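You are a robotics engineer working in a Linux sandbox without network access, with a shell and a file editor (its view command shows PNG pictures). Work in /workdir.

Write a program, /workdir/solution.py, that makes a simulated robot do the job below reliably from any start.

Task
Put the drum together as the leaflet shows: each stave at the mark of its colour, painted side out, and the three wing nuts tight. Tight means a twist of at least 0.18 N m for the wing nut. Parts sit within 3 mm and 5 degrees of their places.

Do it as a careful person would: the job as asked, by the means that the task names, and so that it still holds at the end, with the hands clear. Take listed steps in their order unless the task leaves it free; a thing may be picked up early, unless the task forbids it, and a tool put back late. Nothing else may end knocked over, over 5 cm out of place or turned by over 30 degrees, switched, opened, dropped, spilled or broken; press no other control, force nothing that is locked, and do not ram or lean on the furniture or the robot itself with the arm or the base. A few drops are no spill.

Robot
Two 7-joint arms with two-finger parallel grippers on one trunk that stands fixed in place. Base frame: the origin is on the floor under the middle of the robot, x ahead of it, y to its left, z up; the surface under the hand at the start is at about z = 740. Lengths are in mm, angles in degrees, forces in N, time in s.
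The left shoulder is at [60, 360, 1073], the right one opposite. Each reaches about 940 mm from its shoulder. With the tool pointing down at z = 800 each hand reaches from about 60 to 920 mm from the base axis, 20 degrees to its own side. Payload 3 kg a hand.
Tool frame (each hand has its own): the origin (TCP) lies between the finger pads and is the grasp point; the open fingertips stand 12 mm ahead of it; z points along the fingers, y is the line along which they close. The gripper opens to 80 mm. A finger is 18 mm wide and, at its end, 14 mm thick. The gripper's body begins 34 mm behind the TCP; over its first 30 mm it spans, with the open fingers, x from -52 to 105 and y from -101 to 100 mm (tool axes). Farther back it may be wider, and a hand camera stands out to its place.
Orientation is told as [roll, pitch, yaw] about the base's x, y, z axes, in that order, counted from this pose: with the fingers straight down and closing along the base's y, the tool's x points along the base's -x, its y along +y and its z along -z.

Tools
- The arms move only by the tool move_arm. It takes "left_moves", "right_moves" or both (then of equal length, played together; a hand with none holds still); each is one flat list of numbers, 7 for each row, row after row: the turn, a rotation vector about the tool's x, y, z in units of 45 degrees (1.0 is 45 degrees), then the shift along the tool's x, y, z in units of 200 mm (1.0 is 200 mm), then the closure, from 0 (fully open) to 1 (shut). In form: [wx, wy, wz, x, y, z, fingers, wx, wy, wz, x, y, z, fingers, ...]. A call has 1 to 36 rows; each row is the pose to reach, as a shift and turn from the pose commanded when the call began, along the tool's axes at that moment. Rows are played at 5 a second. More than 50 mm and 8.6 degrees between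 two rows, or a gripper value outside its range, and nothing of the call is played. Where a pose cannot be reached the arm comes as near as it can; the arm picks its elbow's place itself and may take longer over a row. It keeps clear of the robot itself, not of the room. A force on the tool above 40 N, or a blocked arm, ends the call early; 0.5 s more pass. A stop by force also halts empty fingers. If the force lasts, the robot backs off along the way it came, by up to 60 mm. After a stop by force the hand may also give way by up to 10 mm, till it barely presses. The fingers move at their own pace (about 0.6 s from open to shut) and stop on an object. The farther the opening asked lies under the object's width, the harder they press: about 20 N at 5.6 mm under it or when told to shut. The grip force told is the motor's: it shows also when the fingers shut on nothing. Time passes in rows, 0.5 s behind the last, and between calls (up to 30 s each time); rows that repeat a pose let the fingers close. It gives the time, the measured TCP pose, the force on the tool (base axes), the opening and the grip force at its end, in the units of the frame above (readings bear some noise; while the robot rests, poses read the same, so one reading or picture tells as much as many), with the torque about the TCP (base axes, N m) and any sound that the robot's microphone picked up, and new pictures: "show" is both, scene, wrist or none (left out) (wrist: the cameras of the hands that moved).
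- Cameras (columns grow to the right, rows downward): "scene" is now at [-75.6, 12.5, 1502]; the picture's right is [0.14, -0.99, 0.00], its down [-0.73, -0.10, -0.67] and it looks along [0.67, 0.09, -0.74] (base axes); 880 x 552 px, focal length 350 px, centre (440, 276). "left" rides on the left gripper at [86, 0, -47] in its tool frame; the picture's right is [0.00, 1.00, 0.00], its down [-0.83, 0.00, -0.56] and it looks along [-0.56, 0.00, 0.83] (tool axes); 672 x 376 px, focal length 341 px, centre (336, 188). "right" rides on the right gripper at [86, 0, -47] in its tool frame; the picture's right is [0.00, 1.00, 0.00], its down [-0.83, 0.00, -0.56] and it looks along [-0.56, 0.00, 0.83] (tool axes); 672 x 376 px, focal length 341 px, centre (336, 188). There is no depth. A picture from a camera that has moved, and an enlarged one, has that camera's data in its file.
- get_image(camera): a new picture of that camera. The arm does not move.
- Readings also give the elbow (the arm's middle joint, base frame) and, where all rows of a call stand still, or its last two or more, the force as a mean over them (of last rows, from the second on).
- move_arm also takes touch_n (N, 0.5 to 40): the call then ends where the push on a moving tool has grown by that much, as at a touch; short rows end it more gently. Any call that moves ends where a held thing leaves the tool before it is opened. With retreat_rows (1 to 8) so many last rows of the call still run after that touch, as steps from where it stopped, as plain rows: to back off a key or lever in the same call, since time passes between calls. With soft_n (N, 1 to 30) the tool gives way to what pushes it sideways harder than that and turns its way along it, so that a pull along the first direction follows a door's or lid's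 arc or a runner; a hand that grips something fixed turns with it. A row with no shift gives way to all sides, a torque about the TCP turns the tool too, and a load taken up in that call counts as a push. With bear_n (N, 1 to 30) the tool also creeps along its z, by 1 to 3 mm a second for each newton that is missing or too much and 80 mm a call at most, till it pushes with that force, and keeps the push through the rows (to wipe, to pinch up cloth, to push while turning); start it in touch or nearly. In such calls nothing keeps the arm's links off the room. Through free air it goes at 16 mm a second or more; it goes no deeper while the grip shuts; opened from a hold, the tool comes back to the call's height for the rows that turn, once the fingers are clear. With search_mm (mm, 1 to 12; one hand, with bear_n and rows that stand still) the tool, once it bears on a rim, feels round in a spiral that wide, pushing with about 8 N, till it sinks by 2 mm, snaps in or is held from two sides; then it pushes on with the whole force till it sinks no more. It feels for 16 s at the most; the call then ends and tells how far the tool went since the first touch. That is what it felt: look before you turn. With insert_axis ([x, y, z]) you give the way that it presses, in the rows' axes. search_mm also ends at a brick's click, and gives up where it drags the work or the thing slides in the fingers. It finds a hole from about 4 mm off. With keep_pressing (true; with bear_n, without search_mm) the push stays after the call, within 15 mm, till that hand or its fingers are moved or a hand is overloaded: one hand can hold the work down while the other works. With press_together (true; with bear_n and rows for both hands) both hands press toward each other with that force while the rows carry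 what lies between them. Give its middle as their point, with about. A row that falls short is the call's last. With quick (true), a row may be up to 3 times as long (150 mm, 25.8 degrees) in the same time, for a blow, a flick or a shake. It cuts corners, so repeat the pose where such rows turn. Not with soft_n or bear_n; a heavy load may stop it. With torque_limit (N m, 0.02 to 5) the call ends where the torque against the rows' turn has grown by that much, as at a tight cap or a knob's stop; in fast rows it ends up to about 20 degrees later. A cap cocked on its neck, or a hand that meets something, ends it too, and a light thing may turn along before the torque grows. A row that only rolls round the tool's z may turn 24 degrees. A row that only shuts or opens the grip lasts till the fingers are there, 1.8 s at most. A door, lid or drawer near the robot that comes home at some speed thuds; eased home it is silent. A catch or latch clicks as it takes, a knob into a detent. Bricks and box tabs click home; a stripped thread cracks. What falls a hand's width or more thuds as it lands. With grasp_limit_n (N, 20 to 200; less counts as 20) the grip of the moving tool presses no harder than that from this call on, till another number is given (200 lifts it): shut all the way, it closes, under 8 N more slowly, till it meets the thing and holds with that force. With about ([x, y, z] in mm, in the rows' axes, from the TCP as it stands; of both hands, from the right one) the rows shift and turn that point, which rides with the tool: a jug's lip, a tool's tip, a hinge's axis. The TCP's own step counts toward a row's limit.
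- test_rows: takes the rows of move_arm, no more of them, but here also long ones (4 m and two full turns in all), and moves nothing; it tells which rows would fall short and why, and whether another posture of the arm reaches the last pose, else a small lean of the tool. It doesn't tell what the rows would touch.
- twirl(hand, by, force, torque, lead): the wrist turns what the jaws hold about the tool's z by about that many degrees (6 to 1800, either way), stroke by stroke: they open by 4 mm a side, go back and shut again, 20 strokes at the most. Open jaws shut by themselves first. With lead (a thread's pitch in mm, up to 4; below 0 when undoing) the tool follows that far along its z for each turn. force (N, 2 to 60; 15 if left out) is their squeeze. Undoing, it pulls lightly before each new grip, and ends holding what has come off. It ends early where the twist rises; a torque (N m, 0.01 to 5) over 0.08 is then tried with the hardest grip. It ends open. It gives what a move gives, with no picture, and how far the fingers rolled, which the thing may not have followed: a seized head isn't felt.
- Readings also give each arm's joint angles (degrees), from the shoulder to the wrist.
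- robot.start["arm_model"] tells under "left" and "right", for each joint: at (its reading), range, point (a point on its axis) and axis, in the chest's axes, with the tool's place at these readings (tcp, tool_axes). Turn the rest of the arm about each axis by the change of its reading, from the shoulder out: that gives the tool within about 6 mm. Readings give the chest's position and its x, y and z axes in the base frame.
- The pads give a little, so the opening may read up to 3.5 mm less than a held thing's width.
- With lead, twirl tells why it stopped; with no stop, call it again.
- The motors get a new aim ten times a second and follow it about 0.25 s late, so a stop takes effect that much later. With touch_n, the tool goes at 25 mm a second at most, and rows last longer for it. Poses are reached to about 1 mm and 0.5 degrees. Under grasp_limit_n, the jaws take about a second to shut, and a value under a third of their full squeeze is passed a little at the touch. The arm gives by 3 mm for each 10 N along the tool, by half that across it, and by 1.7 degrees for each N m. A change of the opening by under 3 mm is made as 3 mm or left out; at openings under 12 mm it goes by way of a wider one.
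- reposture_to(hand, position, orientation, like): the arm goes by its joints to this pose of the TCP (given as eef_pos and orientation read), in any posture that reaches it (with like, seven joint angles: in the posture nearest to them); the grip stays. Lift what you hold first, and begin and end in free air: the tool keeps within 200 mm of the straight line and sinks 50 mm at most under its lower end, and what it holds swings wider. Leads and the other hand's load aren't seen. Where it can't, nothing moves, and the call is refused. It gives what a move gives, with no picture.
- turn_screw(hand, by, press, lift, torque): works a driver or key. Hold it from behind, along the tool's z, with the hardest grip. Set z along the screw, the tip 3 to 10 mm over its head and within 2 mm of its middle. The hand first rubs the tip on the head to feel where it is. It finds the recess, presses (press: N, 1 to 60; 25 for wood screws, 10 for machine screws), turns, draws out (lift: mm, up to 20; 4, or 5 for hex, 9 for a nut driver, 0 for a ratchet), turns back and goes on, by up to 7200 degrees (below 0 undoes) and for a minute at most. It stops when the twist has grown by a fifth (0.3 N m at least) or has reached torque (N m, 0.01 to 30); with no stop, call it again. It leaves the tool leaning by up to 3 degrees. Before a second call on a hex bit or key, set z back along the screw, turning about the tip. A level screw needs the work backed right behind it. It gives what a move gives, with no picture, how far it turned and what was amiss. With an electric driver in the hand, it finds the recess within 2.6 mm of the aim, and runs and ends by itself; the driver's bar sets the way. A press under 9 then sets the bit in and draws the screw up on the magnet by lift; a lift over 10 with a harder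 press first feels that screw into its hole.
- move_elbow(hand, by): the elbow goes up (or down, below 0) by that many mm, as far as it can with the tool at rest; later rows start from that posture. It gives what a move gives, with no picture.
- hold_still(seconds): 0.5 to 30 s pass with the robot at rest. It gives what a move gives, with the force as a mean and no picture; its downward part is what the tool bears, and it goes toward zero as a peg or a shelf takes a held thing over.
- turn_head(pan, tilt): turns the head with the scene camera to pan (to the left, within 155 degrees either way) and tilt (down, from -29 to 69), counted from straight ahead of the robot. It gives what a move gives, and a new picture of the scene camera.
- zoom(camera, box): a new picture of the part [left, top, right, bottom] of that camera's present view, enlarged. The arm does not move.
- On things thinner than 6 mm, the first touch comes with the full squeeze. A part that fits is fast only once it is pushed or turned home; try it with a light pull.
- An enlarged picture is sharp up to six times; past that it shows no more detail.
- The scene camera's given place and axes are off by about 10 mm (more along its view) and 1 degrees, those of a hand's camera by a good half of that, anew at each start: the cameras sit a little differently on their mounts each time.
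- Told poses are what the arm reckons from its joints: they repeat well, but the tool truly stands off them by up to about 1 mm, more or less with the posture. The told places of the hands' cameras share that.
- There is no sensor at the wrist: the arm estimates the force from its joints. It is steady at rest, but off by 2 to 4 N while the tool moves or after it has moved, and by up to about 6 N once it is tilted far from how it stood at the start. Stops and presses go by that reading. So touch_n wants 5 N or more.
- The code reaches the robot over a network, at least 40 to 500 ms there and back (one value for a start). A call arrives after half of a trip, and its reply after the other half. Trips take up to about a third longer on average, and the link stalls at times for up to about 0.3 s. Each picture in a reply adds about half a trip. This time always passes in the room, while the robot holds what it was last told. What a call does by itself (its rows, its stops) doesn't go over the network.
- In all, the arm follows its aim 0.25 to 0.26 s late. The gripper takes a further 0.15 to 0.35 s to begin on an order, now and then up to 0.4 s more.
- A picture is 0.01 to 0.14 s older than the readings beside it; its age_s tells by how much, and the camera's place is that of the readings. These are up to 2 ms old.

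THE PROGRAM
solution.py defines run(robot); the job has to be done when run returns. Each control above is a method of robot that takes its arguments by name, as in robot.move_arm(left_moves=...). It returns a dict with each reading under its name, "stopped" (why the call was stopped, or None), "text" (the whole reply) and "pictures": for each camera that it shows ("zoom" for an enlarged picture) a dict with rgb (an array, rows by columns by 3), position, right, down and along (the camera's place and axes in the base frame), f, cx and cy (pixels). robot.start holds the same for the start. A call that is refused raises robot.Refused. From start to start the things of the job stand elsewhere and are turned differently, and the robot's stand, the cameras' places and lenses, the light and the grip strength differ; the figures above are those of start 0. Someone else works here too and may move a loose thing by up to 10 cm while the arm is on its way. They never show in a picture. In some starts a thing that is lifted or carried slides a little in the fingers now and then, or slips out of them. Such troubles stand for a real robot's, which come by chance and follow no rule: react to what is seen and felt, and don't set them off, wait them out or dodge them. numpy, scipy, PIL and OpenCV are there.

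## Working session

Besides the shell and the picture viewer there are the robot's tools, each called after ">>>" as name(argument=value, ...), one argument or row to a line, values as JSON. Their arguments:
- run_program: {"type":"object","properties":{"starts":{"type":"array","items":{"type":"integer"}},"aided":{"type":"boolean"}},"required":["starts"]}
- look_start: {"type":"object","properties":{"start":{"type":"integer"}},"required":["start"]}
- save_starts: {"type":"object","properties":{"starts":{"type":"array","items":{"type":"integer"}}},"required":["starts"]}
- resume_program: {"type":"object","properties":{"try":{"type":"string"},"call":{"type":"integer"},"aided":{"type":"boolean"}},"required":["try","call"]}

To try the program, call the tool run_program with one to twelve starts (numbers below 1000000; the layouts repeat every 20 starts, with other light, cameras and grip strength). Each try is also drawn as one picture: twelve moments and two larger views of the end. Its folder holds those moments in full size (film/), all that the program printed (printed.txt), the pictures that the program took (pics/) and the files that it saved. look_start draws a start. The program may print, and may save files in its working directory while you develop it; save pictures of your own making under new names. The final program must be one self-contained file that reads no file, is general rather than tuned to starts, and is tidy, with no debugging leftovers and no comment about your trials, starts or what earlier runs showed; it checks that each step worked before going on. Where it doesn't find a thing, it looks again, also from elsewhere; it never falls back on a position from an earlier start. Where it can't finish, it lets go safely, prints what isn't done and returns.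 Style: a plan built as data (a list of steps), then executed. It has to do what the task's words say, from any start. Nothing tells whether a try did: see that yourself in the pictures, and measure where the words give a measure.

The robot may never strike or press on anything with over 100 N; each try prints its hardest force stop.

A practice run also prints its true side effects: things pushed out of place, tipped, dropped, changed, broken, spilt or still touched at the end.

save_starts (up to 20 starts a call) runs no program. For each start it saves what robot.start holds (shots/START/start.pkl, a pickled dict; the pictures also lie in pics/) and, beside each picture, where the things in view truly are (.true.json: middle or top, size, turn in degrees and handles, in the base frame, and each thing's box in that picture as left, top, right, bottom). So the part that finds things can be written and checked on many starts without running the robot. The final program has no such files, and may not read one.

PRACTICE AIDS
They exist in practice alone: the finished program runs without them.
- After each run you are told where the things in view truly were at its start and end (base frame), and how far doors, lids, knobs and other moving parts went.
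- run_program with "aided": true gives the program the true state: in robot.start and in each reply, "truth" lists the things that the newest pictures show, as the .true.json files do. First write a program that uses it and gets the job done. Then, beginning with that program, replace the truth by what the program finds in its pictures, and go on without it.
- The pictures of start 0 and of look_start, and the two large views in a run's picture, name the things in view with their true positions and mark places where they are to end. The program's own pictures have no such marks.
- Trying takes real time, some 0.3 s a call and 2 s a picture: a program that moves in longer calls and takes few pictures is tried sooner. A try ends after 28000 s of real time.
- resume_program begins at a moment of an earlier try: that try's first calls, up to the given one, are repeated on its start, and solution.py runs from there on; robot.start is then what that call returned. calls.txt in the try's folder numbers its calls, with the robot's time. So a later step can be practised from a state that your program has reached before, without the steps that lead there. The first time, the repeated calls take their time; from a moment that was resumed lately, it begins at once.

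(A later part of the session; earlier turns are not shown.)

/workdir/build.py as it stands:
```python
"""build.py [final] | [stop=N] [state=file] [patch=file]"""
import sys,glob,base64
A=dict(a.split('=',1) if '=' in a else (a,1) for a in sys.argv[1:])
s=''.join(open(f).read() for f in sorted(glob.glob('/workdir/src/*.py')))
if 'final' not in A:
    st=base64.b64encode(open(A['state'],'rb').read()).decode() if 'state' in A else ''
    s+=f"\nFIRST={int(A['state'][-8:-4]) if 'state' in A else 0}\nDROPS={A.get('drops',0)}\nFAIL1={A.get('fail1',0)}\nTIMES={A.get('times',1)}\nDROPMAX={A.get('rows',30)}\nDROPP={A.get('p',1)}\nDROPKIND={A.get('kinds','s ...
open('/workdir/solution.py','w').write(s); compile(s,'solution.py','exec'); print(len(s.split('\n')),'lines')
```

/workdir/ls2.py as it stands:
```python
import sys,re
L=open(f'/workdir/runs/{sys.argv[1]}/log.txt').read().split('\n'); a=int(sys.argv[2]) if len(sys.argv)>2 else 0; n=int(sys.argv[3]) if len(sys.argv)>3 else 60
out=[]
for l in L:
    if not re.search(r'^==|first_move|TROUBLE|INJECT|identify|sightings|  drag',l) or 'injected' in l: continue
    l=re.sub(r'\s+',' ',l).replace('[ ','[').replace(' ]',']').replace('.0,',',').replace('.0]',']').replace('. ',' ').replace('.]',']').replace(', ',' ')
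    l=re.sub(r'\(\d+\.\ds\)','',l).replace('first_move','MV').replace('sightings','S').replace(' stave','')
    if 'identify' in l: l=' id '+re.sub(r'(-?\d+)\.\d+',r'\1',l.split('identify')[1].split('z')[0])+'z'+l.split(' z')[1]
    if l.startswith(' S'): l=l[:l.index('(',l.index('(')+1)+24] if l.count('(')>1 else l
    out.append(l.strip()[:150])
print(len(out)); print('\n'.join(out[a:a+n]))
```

```bash
cd /workdir && grep -E "passed its limit at (4[1-9]|5[0-9]) N" runs/0[3-6]*/log.txt | sed 's/  */ /g' | cut -c1-130; python build.py drops=1 kinds=buffer,nut times=1 p=0.7 rows=20
```

```text
runs/036_start1/log.txt: # 961 l 6 t 1593.9 [631.7, -54.6, 1000.7] [0.0, -1.7, -60.5] F [-0.1, -2.8, -4.2] M [-0.07, 0.08, 0.06] w
runs/036_start1/log.txt:!! TROUBLE the left arm fell short: stopped in row 5 (left hand): the force on the tool passed its limit a
runs/036_start1/log.txt: # 962 l 5 t 1595.4 [632.5, -55.7, 998.5] [-0.7, -2.3, -60.4] F [1.2, -0.8, -4.8] M [0.11, 0.28, 0.08] w 1
runs/036_start1/log.txt:!! TROUBLE the left arm fell short: stopped in row 5 (left hand): the force on the tool passed its limit a
runs/036_start1/log.txt: # 963 l 5 t 1597.0 [634.6, -59.9, 998.5] [0.2, -2.7, -60.2] F [0.5, -1.8, -3.2] M [0.14, 0.12, 0.16] w 18
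runs/036_start1/log.txt:!! TROUBLE the left arm fell short: stopped in row 5 (left hand): the force on the tool passed its limit a
runs/036_start1/log.txt: # 964 l 5 t 1598.5 [634.0, -57.1, 999.5] [-0.3, -2.9, -60.0] F [0.0, -2.8, -2.6] M [0.17, 0.09, 0.03] w 1
runs/036_start1/log.txt:!! TROUBLE the left arm fell short: stopped in row 5 (left hand): the force on the tool passed its limit a
runs/056_start140/log.txt: # 216 l 3 t 399.5 [623.0, -57.2, 901.0] [-0.9, -0.9, -9.4] F [-0.3, 3.0, 1.9] M [-0.1, -0.09, -0.01] w 
runs/056_start140/log.txt:!! TROUBLE the left arm fell short: stopped in row 3 (left hand): the force on the tool passed its limit
2806 lines
```

```bash
cd /workdir && grep -n "# 216 l" -B22 -A4 runs/056_start140/log.txt | sed 's/  */ /g' | cut -c1-170; grep -o "limit at [0-9]* N" runs/056_start140/log.txt
```

```text
206- # 195 l 7 {'touch_n': 7.0} t 363.9 [580.5, 45.0, 889.5] [-0.1, 0.0, -130.0] F [-0.7, 3.5, 1.5] M [-0.07, 0.29, -0.13] w 9.9 43.8 
207- # 196 l 7 {'touch_n': 9} t 366.3 [580.9, 44.9, 881.5] [0.0, 0.1, -129.9] F [-0.4, 1.6, 3.8] M [-0.01, 0.16, 0.0] w 10.1 43.4 ["stopped in row 7 (left hand): the forc
208- # 197 l 2 t 367.8 [580.9, 44.9, 881.5] [0.1, 0.1, -129.9] F [0.2, 1.6, 3.7] M [-0.04, 0.09, -0.01] w 20.0 0.1 
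209- # 198 l 5 t 369.6 [580.6, 45.0, 919.4] [0.0, 0.1, -130.0] F [0.6, 3.2, 0.4] M [-0.19, -0.12, -0.11] w 20.0 0.0 
210- spot blue stave 0.82 at [581.64 45.87 885.62] moved [ 0.27 0.06 -0.17] [-0.1 0.12 -0.29] (0.1s)
211-== step 8 blue stave call 199 t 369.6
212- first_move blue stave [806. 178. 879. 0. 0. 92.] 1.32 left grasp [ 0. 0. -4. 0. -0. 180.] seat (0.1s)
213- # 200 l 12 t 373.4 [806.8, 178.4, 913.2] [-0.2, 0.4, -88.7] F [1.9, 1.6, 1.1] M [0.1, 0.17, 0.12] w 26.0 0.1 
214- spot blue stave 0.82 at [805.83 177.32 878.88] moved [-0.46 -1.02 0.19] [-0.26 -0.05 -0.08] (0.1s)
215- # 202 l 2 t 375.0 [805.8, 177.5, 900.7] [-0.1, -0.5, -88.7] F [1.0, 1.9, 2.2] M [0.02, 0.04, -0.01] w 26.0 0.0 
216- # 203 l 7 {'touch_n': 7.0} t 377.1 [806.3, 176.4, 874.5] [0.1, -0.1, -88.3] F [0.4, 2.1, 1.6] M [-0.04, -0.14, 0.17] w 26.0 0.1 
217- # 204 l 2 t 378.6 [806.4, 176.5, 874.6] [0.1, -0.1, -88.3] F [0.4, 1.9, 1.6] M [-0.02, -0.15, 0.17] w 10.1 44.2 
218- # 205 l 5 {'touch_n': 14} t 380.4 [806.3, 176.5, 898.6] [0.1, -0.1, -88.3] F [0.9, 2.7, 0.5] M [-0.2, -0.02, -0.11] w 9.6 44.3 
219- # 206 l 18 t 384.8 [618.1, -64.1, 1036.0] [0.0, 0.2, -10.0] F [1.3, 2.3, 0.5] M [-0.24, 0.15, 0.05] w 9.6 43.6 
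220- track_base [630.17 4.9 739.15 0.01 -0.02 0.03] sup [0.68, 0.6] scene off [-0.84 0. 0.14 0. -0.02 -0.07] (0.1s)
221- track_held 0.62 [0.57, 0.48] moved [ 0.45 -0.23 -0.12 -0.75 0.81 -0.08] (0.3s)
222- # 209 l 2 t 387.1 [619.8, -64.0, 1027.0] [-0.5, -0.9, -9.6] F [0.3, 0.7, 0.3] M [0.25, -0.03, -0.03] w 9.6 44.1 
223- # 210 l 25 {'touch_n': 7.0} t 393.2 [619.8, -64.4, 904.3] [-0.5, -0.9, -9.6] F [0.9, 2.3, 2.2] M [-0.03, 0.0, -0.14] w 9.6 43.6 ["stopped in row 25 (left hand): the 
224- track_base [630.37 4.64 739.07 0.01 -0.01 0.06] sup [0.68, 0.66] scene off [-0.92 -0.31 0.45 0.01 -0.02 -0. ] (0.2s)
225- # 213 l 3 t 395.5 [621.8, -58.4, 903.8] [-1.0, -0.6, -9.5] F [0.4, 2.2, 14.1] M [-0.29, 0.07, -0.1] w 9.6 43.6 
226- # 214 l 3 t 396.9 [622.2, -58.7, 903.7] [-1.2, -0.9, -9.5] F [-0.2, 2.8, 25.6] M [-0.27, 0.12, 0.04] w 9.4 43.8 
227- # 215 l 3 t 398.2 [622.7, -58.9, 903.5] [-0.5, -1.0, -9.5] F [-0.7, 2.8, 36.6] M [-0.22, 0.2, -0.11] w 9.6 43.5 
228: # 216 l 3 t 399.5 [623.0, -57.2, 901.0] [-0.9, -0.9, -9.4] F [-0.3, 3.0, 1.9] M [-0.1, -0.09, -0.01] w 9.6 43.8 ['stopped in row 3 (left hand): the force on the tool
229-!! TROUBLE the left arm fell short: stopped in row 3 (left hand): the force on the tool passed its limit at 47 N (the readings are from after the stop); the commanded
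230-== survey call 216 t 399.5
231- # 217 l 23 t 405.1 [759.3, 252.7, 900.4] [-0.5, -0.7, -87.7] F [1.5, 1.7, 2.8] M [0.11, 0.16, -0.14] w 9.6 43.6 
232- track_held 0.71 [0.71] moved [ 2.15 0.77 7.71 0.39 -0.2 0.04] (0.1s)
limit at 47 N
limit at 47 N
```

>>> run_program(
  starts=[154,155,156,157,158,159],
)

```text
start 154: the program ran to its end; ended at 2143 s after 1149 calls; force stops 0; side effects: none; picture: runs/063_start154/film.png
truly, at the start (base frame, mm): drum base middle [644.0, 5.0, 840.0], turned -90.0 degrees; red stave middle [667.0, 351.0, 814.0], turned -103.0 degrees; white stave middle [694.0, 264.0, 814.0], turned -103.0 degrees; blue stave middle [720.0, 178.0, 814.0], turned -103.0 degrees; red stave middle [676.0, 189.0, 814.0], turned -103.0 degrees; white stave middle [757.0, 330.0, 814.0], turned -103.0 degrees; blue stave middle [649.0, 275.0, 814.0], turned -103.0 degrees; red stave middle [739.0, 254.0, 814.0], turned -103.0 degrees; white stave middle [631.0, 199.0, 814.0], turned -103.0 degrees; blue stave middle [712.0, 340.0, 814.0], turned -103.0 degrees; bearing ring middle [534.0, -195.0, 750.0], turned -93.0 degrees; drum head middle [725.0, -200.0, 751.0], turned -90.0 degrees; tension hoop middle [544.0, 266.0, 748.0], turned -60.0 degrees; buffer middle [545.0, -354.0, 746.0], turned 163.0 degrees; buffer middle [454.0, 7.0, 746.0], turned 94.0 degrees; buffer middle [798.0, -352.0, 746.0], turned 3.0 degrees
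truly, at the end (base frame, mm): drum base middle [647.0, 0.0, 840.0], turned -108.0 degrees; white stave middle [574.0, -21.0, 820.0], turned -67.0 degrees; blue stave middle [604.0, -53.0, 820.0], turned -27.0 degrees; red stave middle [648.0, -59.0, 820.0], turned 13.0 degrees; blue stave middle [600.0, 59.0, 820.0], turned -147.0 degrees; red stave middle [572.0, 24.0, 820.0], turned -108.0 degrees; white stave middle [643.0, 68.0, 820.0], turned 171.0 degrees; bearing ring middle [633.0, 4.0, 889.0], turned -156.0 degrees; drum head middle [634.0, 4.0, 905.0], turned -78.0 degrees; tension hoop middle [646.0, 0.0, 911.0], turned -108.0 degrees; buffer middle [728.0, -25.0, 925.0], turned 121.0 degrees; buffer middle [561.0, -62.0, 925.0], turned 76.0 degrees; buffer middle [613.0, 102.0, 925.0], turned 8.0 degrees; wing nut middle [613.0, 101.0, 943.0], turned 117.0 degrees; wing nut middle [728.0, -26.0, 943.0], turned -76.0 degrees; wing nut middle [561.0, -63.0, 943.0], turned -78.0 degrees
injected drop
injected drop
injected drop
the buffer is not where it was
the buffer is not where it was
injected drop
injected drop
The drum is put together.

start 155: the program ran to its end; ended at 1973 s after 1083 calls; force stops 0; side effects: none; picture: runs/063_start155/film.png
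truly, at the start (base frame, mm): drum base middle [644.0, 105.0, 840.0], turned -90.0 degrees; red stave middle [664.0, 448.0, 814.0], turned -84.0 degrees; white stave middle [718.0, 376.0, 814.0], turned -84.0 degrees; blue stave middle [773.0, 303.0, 814.0], turned -84.0 degrees; red stave middle [727.0, 298.0, 814.0], turned -84.0 degrees; white stave middle [755.0, 458.0, 814.0], turned -84.0 degrees; blue stave middle [672.0, 371.0, 814.0], turned -84.0 degrees; red stave middle [764.0, 381.0, 814.0], turned -84.0 degrees; white stave middle [681.0, 293.0, 814.0], turned -84.0 degrees; blue stave middle [710.0, 453.0, 814.0], turned -84.0 degrees; bearing ring middle [534.0, -104.0, 750.0], turned -89.0 degrees; drum head middle [722.0, -104.0, 751.0], turned -86.0 degrees; tension hoop middle [540.0, 362.0, 748.0], turned -59.0 degrees; buffer middle [532.0, -219.0, 746.0], turned 132.0 degrees; buffer middle [516.0, 65.0, 746.0], turned -76.0 degrees; buffer middle [422.0, -204.0, 746.0], turned 179.0 degrees
truly, at the end (base frame, mm): drum base middle [639.0, 117.0, 840.0], turned -118.0 degrees; red stave middle [683.0, 157.0, 820.0], turned 121.0 degrees; white stave middle [564.0, 110.0, 820.0], turned -78.0 degrees; blue stave middle [604.0, 183.0, 820.0], turned -158.0 degrees; red stave middle [629.0, 59.0, 820.0], turned 3.0 degrees; blue stave middle [588.0, 73.0, 820.0], turned -38.0 degrees; red stave middle [571.0, 155.0, 820.0], turned -118.0 degrees; white stave middle [648.0, 185.0, 820.0], turned 162.0 degrees; bearing ring middle [627.0, 124.0, 889.0], turned -163.0 degrees; drum head middle [628.0, 123.0, 905.0], turned -100.0 degrees; tension hoop middle [639.0, 118.0, 911.0], turned -119.0 degrees; buffer middle [625.0, 223.0, 925.0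], turned 135.0 degrees; buffer middle [543.0, 73.0, 925.0], turned 42.0 degrees; buffer middle [714.0, 78.0, 925.0], turned 146.0 degrees; wing nut middle [624.0, 223.0, 943.0], turned 19.0 degrees; wing nut middle [714.0, 77.0, 943.0], turned 33.0 degrees
injected drop
injected drop
injected drop
injected drop
injected drop
injected drop
something is in the way of the fingers at the nut
The drum is put together.

start 156: the program ran to its end; ended at 2068 s after 1182 calls; force stops 0; side effects: none; picture: runs/063_start156/film.png
truly, at the start (base frame, mm): drum base middle [594.0, 55.0, 840.0], turned -90.0 degrees; red stave middle [619.0, 374.0, 814.0], turned -73.0 degrees; white stave middle [686.0, 314.0, 814.0], turned -73.0 degrees; blue stave middle [754.0, 253.0, 814.0], turned -73.0 degrees; red stave middle [710.0, 239.0, 814.0], turned -73.0 degrees; white stave middle [707.0, 402.0, 814.0], turned -73.0 degrees; blue stave middle [643.0, 300.0, 814.0], turned -73.0 degrees; red stave middle [730.0, 328.0, 814.0], turned -73.0 degrees; white stave middle [666.0, 226.0, 814.0], turned -73.0 degrees; blue stave middle [663.0, 388.0, 814.0], turned -73.0 degrees; bearing ring middle [418.0, -203.0, 750.0], turned 8.0 degrees; drum head middle [675.0, -150.0, 751.0], turned -90.0 degrees; tension hoop middle [494.0, 317.0, 748.0], turned -60.0 degrees; buffer middle [454.0, 52.0, 746.0], turned 152.0 degrees; buffer middle [559.0, -214.0, 746.0], turned -7.0 degrees; buffer middle [758.0, -14.0, 746.0], turned 81.0 degrees
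truly, at the end (base frame, mm): drum base middle [598.0, 64.0, 840.0], turned -109.0 degrees; white stave middle [526.0, 45.0, 820.0], turned -69.0 degrees; blue stave middle [552.0, 123.0, 820.0], turned -149.0 degrees; red stave middle [525.0, 89.0, 820.0], turned -108.0 degrees; blue stave middle [555.0, 12.0, 820.0], turned -29.0 degrees; red stave middle [598.0, 5.0, 820.0], turned 11.0 degrees; bearing ring middle [587.0, 69.0, 889.0], turned 65.0 degrees; drum head middle [588.0, 68.0, 905.0], turned -94.0 degrees; tension hoop middle [598.0, 65.0, 911.0], turned -109.0 degrees; buffer middle [566.0, 167.0, 925.0], turned -80.0 degrees; buffer middle [679.0, 37.0, 925.0], turned -17.0 degrees; buffer middle [511.0, 4.0, 925.0], turned 68.0 degrees; wing nut middle [679.0, 37.0, 943.0], turned -68.0 degrees; wing nut middle [566.0, 166.0, 943.0], turned 116.0 degrees; wing nut middle [511.0, 3.0, 943.0], turned -71.0 degrees; red lunch pot middle [446.0, 670.0, 767.0], turned -90.0 degrees
injected drop
injected drop
injected drop
injected drop
the nut is not where it was
there is no way for the left arm
The drum is put together.

start 157: the program ran to its end; ended at 2506 s after 1234 calls; force stops 0; side effects: none; picture: runs/063_start157/film.png
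truly, at the start (base frame, mm): drum base middle [594.0, 55.0, 840.0], turned -90.0 degrees; red stave middle [647.0, 384.0, 814.0], turned -76.0 degrees; white stave middle [711.0, 320.0, 814.0], turned -76.0 degrees; blue stave middle [775.0, 256.0, 814.0], turned -76.0 degrees; red stave middle [731.0, 244.0, 814.0], turned -76.0 degrees; white stave middle [736.0, 407.0, 814.0], turned -76.0 degrees; blue stave middle [667.0, 309.0, 814.0], turned -76.0 degrees; red stave middle [756.0, 331.0, 814.0], turned -76.0 degrees; white stave middle [686.0, 233.0, 814.0], turned -76.0 degrees; blue stave middle [692.0, 396.0, 814.0], turned -76.0 degrees; bearing ring middle [458.0, -157.0, 750.0], turned -80.0 degrees; drum head middle [672.0, -159.0, 751.0], turned -87.0 degrees; tension hoop middle [494.0, 317.0, 748.0], turned -60.0 degrees; buffer middle [391.0, 5.0, 746.0], turned -178.0 degrees; buffer middle [394.0, 47.0, 746.0], turned 121.0 degrees; buffer middle [396.0, -312.0, 746.0], turned -49.0 degrees
truly, at the end (base frame, mm): drum base middle [607.0, 60.0, 840.0], turned -112.0 degrees; white stave middle [533.0, 46.0, 820.0], turned -72.0 degrees; blue stave middle [560.0, 11.0, 820.0], turned -32.0 degrees; red stave middle [535.0, 90.0, 820.0], turned -112.0 degrees; blue stave middle [565.0, 123.0, 820.0], turned -152.0 degrees; red stave middle [603.0, 1.0, 820.0], turned 8.0 degrees; bearing ring middle [595.0, 66.0, 889.0], turned -29.0 degrees; drum head middle [595.0, 66.0, 905.0], turned -96.0 degrees; tension hoop middle [606.0, 61.0, 911.0], turned -113.0 degrees; buffer middle [686.0, 28.0, 925.0], turned -172.0 degrees; buffer middle [516.0, 6.0, 925.0], turned -38.0 degrees; buffer middle [582.0, 164.0, 925.0], turned -13.0 degrees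; wing nut middle [686.0, 28.0, 943.0], turned 122.0 degrees; wing nut middle [581.0, 164.0, 943.0], turned 112.0 degrees; wing nut middle [516.0, 5.0, 943.0], turned -97.0 degrees; red lunch pot middle [446.0, 670.0, 767.0], turned -90.0 degrees
injected drop
injected drop
injected drop
the nut slipped from the fingers
injected drop
injected drop
The drum is put together.

start 158: the program ran to its end; ended at 1680 s after 823 calls; force stops 0; side effects: none; picture: runs/063_start158/film.png
truly, at the start (base frame, mm): drum base middle [644.0, 105.0, 840.0], turned -90.0 degrees; red stave middle [657.0, 426.0, 814.0], turned -92.0 degrees; white stave middle [700.0, 346.0, 814.0], turned -92.0 degrees; blue stave middle [742.0, 267.0, 814.0], turned -92.0 degrees; red stave middle [697.0, 269.0, 814.0], turned -92.0 degrees; white stave middle [749.0, 422.0, 814.0], turned -92.0 degrees; blue stave middle [654.0, 348.0, 814.0], turned -92.0 degrees; red stave middle [746.0, 345.0, 814.0], turned -92.0 degrees; white stave middle [651.0, 271.0, 814.0], turned -92.0 degrees; blue stave middle [703.0, 424.0, 814.0], turned -92.0 degrees; bearing ring middle [533.0, -101.0, 750.0], turned -87.0 degrees; drum head middle [725.0, -100.0, 751.0], turned -90.0 degrees; tension hoop middle [544.0, 366.0, 748.0], turned -60.0 degrees; buffer middle [535.0, -237.0, 746.0], turned -145.0 degrees; buffer middle [437.0, -247.0, 746.0], turned -148.0 degrees; buffer middle [486.0, -223.0, 746.0], turned 33.0 degrees
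truly, at the end (base frame, mm): drum base middle [644.0, 105.0, 840.0], turned -90.0 degrees; white stave middle [581.0, 64.0, 820.0], turned -51.0 degrees; blue stave middle [581.0, 146.0, 820.0], turned -130.0 degrees; blue stave middle [619.0, 42.0, 820.0], turned -10.0 degrees; red stave middle [566.0, 105.0, 820.0], turned -90.0 degrees; bearing ring middle [632.0, 105.0, 890.0], turned -72.0 degrees; drum head middle [632.0, 106.0, 905.0], turned -135.0 degrees; tension hoop middle [643.0, 106.0, 911.0], turned -90.0 degrees; buffer middle [580.0, 19.0, 925.0], turned -162.0 degrees; buffer middle [580.0, 192.0, 925.0], turned -98.0 degrees; buffer middle [728.0, 106.0, 925.0], turned -176.0 degrees; wing nut middle [729.0, 105.0, 948.0], turned 65.0 degrees; wing nut middle [607.0, 16.0, 751.0], turned -22.0 degrees; wing nut middle [580.0, 191.0, 948.0], turned -130.0 degrees; red lunch pot middle [496.0, 720.0, 767.0], turned -90.0 degrees; carrier lid middle [570.0, 568.0, 754.0], turned -90.0 degrees
the red stave slipped from the fingers
the red stave slipped from the fingers
the red stave is not where it was
injected drop
injected drop
injected drop
injected drop
injected drop
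the nut cannot be taken where it is
the nut cannot be taken where it is
the nut cannot be taken where it is
the nut cannot be taken where it is
the nut cannot be taken where it is
the nut cannot be taken where it is
Not done: nut, running down of the nuts, tightening of the nuts

start 159: the program ran to its end; ended at 3223 s after 1473 calls; force stops 0; side effects: none; picture: runs/063_start159/film.png
truly, at the start (base frame, mm): drum base middle [594.0, 55.0, 840.0], turned -90.0 degrees; red stave middle [650.0, 390.0, 814.0], turned -92.0 degrees; white stave middle [692.0, 311.0, 814.0], turned -92.0 degrees; blue stave middle [735.0, 231.0, 814.0], turned -92.0 degrees; red stave middle [689.0, 233.0, 814.0], turned -92.0 degrees; white stave middle [742.0, 387.0, 814.0], turned -92.0 degrees; blue stave middle [647.0, 313.0, 814.0], turned -92.0 degrees; red stave middle [738.0, 309.0, 814.0], turned -92.0 degrees; white stave middle [643.0, 235.0, 814.0], turned -92.0 degrees; blue stave middle [696.0, 389.0, 814.0], turned -92.0 degrees; bearing ring middle [453.0, -211.0, 750.0], turned 111.0 degrees; drum head middle [675.0, -150.0, 751.0], turned -90.0 degrees; tension hoop middle [494.0, 317.0, 748.0], turned -60.0 degrees; buffer middle [388.0, -80.0, 746.0], turned 143.0 degrees; buffer middle [418.0, 21.0, 746.0], turned 156.0 degrees; buffer middle [597.0, -305.0, 746.0], turned -177.0 degrees
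truly, at the end (base frame, mm): drum base middle [574.0, 64.0, 840.0], turned -117.0 degrees; white stave middle [498.0, 55.0, 820.0], turned -76.0 degrees; blue stave middle [536.0, 128.0, 820.0], turned -157.0 degrees; red stave middle [565.0, 5.0, 820.0], turned 4.0 degrees; blue stave middle [523.0, 18.0, 820.0], turned -36.0 degrees; red stave middle [503.0, 99.0, 820.0], turned -116.0 degrees; white stave middle [580.0, 131.0, 820.0], turned 163.0 degrees; bearing ring middle [561.0, 70.0, 889.0], turned 174.0 degrees; drum head middle [561.0, 71.0, 905.0], turned -120.0 degrees; tension hoop middle [573.0, 65.0, 911.0], turned -117.0 degrees; buffer middle [479.0, 16.0, 925.0], turned 17.0 degrees; buffer middle [556.0, 169.0, 925.0], turned -143.0 degrees; buffer middle [650.0, 26.0, 925.0], turned 114.0 degrees; wing nut middle [555.0, 168.0, 943.0], turned -87.0 degrees; wing nut middle [650.0, 25.0, 943.0], turned -87.0 degrees; wing nut middle [479.0, 15.0, 943.0], turned 94.0 degrees
the hoop does not sit right
injected drop
injected drop
injected drop
the nut slipped from the fingers
injected drop
the nut slipped from the fingers
injected drop
the nut slipped from the fingers
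The drum is put together.
```

```bash
cd /workdir && python ls2.py 063_start158 0 300 | grep -v "\[\]$" | tail -32 | head -16 | cut -c1-150; echo; python ls2.py 063_start159 0 300 | grep -v "^S " | sed -n '/step 11/,$p' | cut -c1-130 | head -70
```

```text
S nut 4 area [604 13] [(0.51 [605 14 750])]
id  nut [599 6 748 -20 85 69] z [0.55 0.82 0.16] y [-0.77 0.43 0.48]
== step 15 nut call 667 t 1370.2
MV nut [627 -271 749 -60 78 58] 2.47 right grasp [-8 0 18 -0 -50 -1] ('stage' [524 -159 743 -16 20 76])
INJECT [535 -166.7 789.3]
== survey call 679 t 1406.5
S nut 3 area [631 106] [(0.25 [606 22 755])]
S nut 3 area [535 -165] [(0.45 [540 -179 749]) (0.37 [606 14 749])]
id  nut [540 -178 740 -0 -1 68] z [-0.01 -0.01 1] y [-0.93 0.36 -0.01]
== step 15 nut call 696 t 1447.7
MV nut [540 -179 740 -0 -1 69] 0.61 left grasp [0 -0 19 1 -1 180] seat
== step 16 nut call 725 t 1503.1
MV nut [808 -204 748 75 66 -75] 2.2 right grasp [-7 -0 16 104 0 -147] ('stage' [457 -116 744 16 32 -51])
MV nut [460 -120 740 0 0 -53] 1.02 right grasp [0 0 19 0 -0 180] seat
MV nut [456 -113 740 0 -0 -53] 1.02 right grasp [-0 0 19 0 -0 -180] seat
== step 17 nut call 768 t 1575.3

== step 11 hoop call 334 t 665.2
MV hoop [482 310 741 -0 0 30] 0.81 left grasp [-82 0 19 -0 -0 -90] seat
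MV hoop [482 309 739 -0 0 23] 0.81 left grasp [-82 0 19 -0 -0 -90] seat
!! TROUBLE the hoop does not sit right
== survey call 434 t 820.1
id  hoop [574 53 918 -9 -4 5] z [-0.09 0.16 0.98] y [-0.09 0.98 -0.17]
== step 11 hoop call 459 t 867.4
MV hoop [575 53 919 -10 -5 5] 0.92 right grasp [58 -58 19 0 -0 45] seat
== step 12 buffer call 485 t 928.1
MV buffer [388 -81 740 -1 -1 135] 0.66 left grasp [-0 -0 14 0 -1 105] seat
INJECT [546.3 -7 979.9]
== survey call 493 t 958.4
id  buffer [544 5 912 -49 78 40] z [0.53 0.85 -0] y [-0.84 0.52 -0.12]
== step 12 buffer call 504 t 978.5
MV buffer [596 -305 740 1 1 50] 0.89 right grasp [-0 0 14 -1 -1 -50] seat
INJECT [540 -207.3 797.8]
== survey call 515 t 1013.1
id  buffer [559 -232 739 -0 -1 -121] z [-0 0.02 1] y [0.86 -0.52 0.01]
== step 12 buffer call 534 t 1058.1
MV buffer [559 -233 740 -0 -1 -121] 0.78 right grasp [0 0 14 -1 -1 -149] seat
== step 13 buffer call 557 t 1110.4
MV buffer [418 21 740 -1 -1 79] 0.93 right grasp [1 -1 16 -4 -11 -49] seat
INJECT [505.6 -125 903.1]
== survey call 565 t 1129.5
id  buffer [503 -126 739 -0 0 158] z [-0 0 1] y [-0.36 -0.93 0]
== step 13 buffer call 576 t 1148.7
MV buffer [504 -126 740 -0 0 159] 0.88 right grasp [-0 0 14 0 -0 -99] seat
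== step 14 buffer call 602 t 1205.0
MV buffer [545 5 913 -50 78 40] 0.28 left grasp [-22 -3 6 123 5 -123] ('stage' [438 119 913 -50 78 40])
drag [439.04 119.1 912.51 -49.69 78.26 40.18]
== survey call 607 t 1235.4
id  buffer [530 25 912 -41 86 54] z [0.49 0.87 -0.01] y [-0.86 0.48 0.16]
MV buffer [530 26 913 -41 86 54] 0.26 right grasp [-22 4 6 17 -91 -31] ('stage' [454 -111 913 -41 86 54])
drag [454.48 -110.34 912.66 -41.47 86.04 54.35]
== survey call 626 t 1294.7
id  buffer [528 19 903 -0 1 -0] z [0.03 0.01 1] y [0.01 1 -0.01]
MV buffer [528 20 903 -1 2 -1] 1.11 right grasp [4 1 27 3 -19 16] ('stage' [516 38 903 -1 2 -1])
drag [517.59 36.52 903.13 -0.62 1.76 -0.85]
== survey call 645 t 1367.2
id  buffer [520 35 903 1 0 147] z [0.02 -0 1] y [-0.54 -0.84 0.01]
MV buffer [520 35 903 2 0 147] 0.84 right grasp [-3 -4 26 -21 -9 -131] ('stage' [533 17 903 2 0 147])
drag [531.93 18.9 903.2 1.86 0.23 147.41]
== survey call 664 t 1441.8
id  buffer [530 20 903 0 0 112] z [0.01 0.01 1] y [-0.93 -0.38 0.01]
MV buffer [531 20 903 0 1 112] 0.73 left grasp [2 -4 26 -17 12 112] ('stage' [546 5 903 0 1 112])
drag [546.34 4.26 903.01 0.33 0.65 112.22]
== survey call 680 t 1507.2
id  buffer [544 7 903 -0 0 66] z [0 0.01 1] y [-0.92 0.4 -0]
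MV buffer [544 7 903 -0 0 66] 0.63 left grasp [5 -1 26 -26 1 172] ('stage' [544 31 903 -0 0 66])
drag [543.85 29.64 903.07 -0.38 0.25 66.32]
== survey call 695 t 1568.5
id  buffer [543 28 903 0 0 115] z [0.01 0 1] y [-0.9 -0.43 0.01]
MV buffer [543 28 903 0 1 115] 1.52 right grasp [0 0 14 -0 -0 -85] seat
== step 15 nut call 732 t 1644.2
MV nut [633 -311 740 -0 -1 177] 0.71 right grasp [-0 -0 19 0 1 -180] seat
== step 16 nut call 758 t 1694.4
MV nut [679 -309 740 -1 -0 162] 0.64 right grasp [-0 -0 19 1 0 -180] seat
!! TROUBLE the nut slipped from the fingers
== survey call 765 t 1710.2
id  nut [662 -286 747 -114 -8 110] z [-0.98 0.19 0] y [-0.18 -0.93 -0.32]
== step 16 nut call 784 t 1752.8
MV nut [662 -287 748 -114 -8 111] 0.06 right grasp [-7 -3 28 117 19 -117] ('stage' [662 -287 748 -114 -8 111])
drag [662.32 -286.66 747.91 -114.07 -8.2 110.69]
== survey call 787 t 1766.3
id  nut [659 -285 751 -146 13 92] z [-0.89 0.17 -0.43] y [-0.19 -0.98 -0]
MV nut [809 -301 748 122 10 -123] 2.12 right grasp [-7 -0 17 103 0 -148] ('stage' [409 -165 745 24 28 -78])
INJECT [512.5 -205.8 787.4]
== survey call 814 t 1831.5
id  nut [541 -222 752 115 66 -70] z [-0.46 -0.76 -0.46] y [0.86 -0.51 -0.01]
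== step 16 nut call 836 t 1882.2
```

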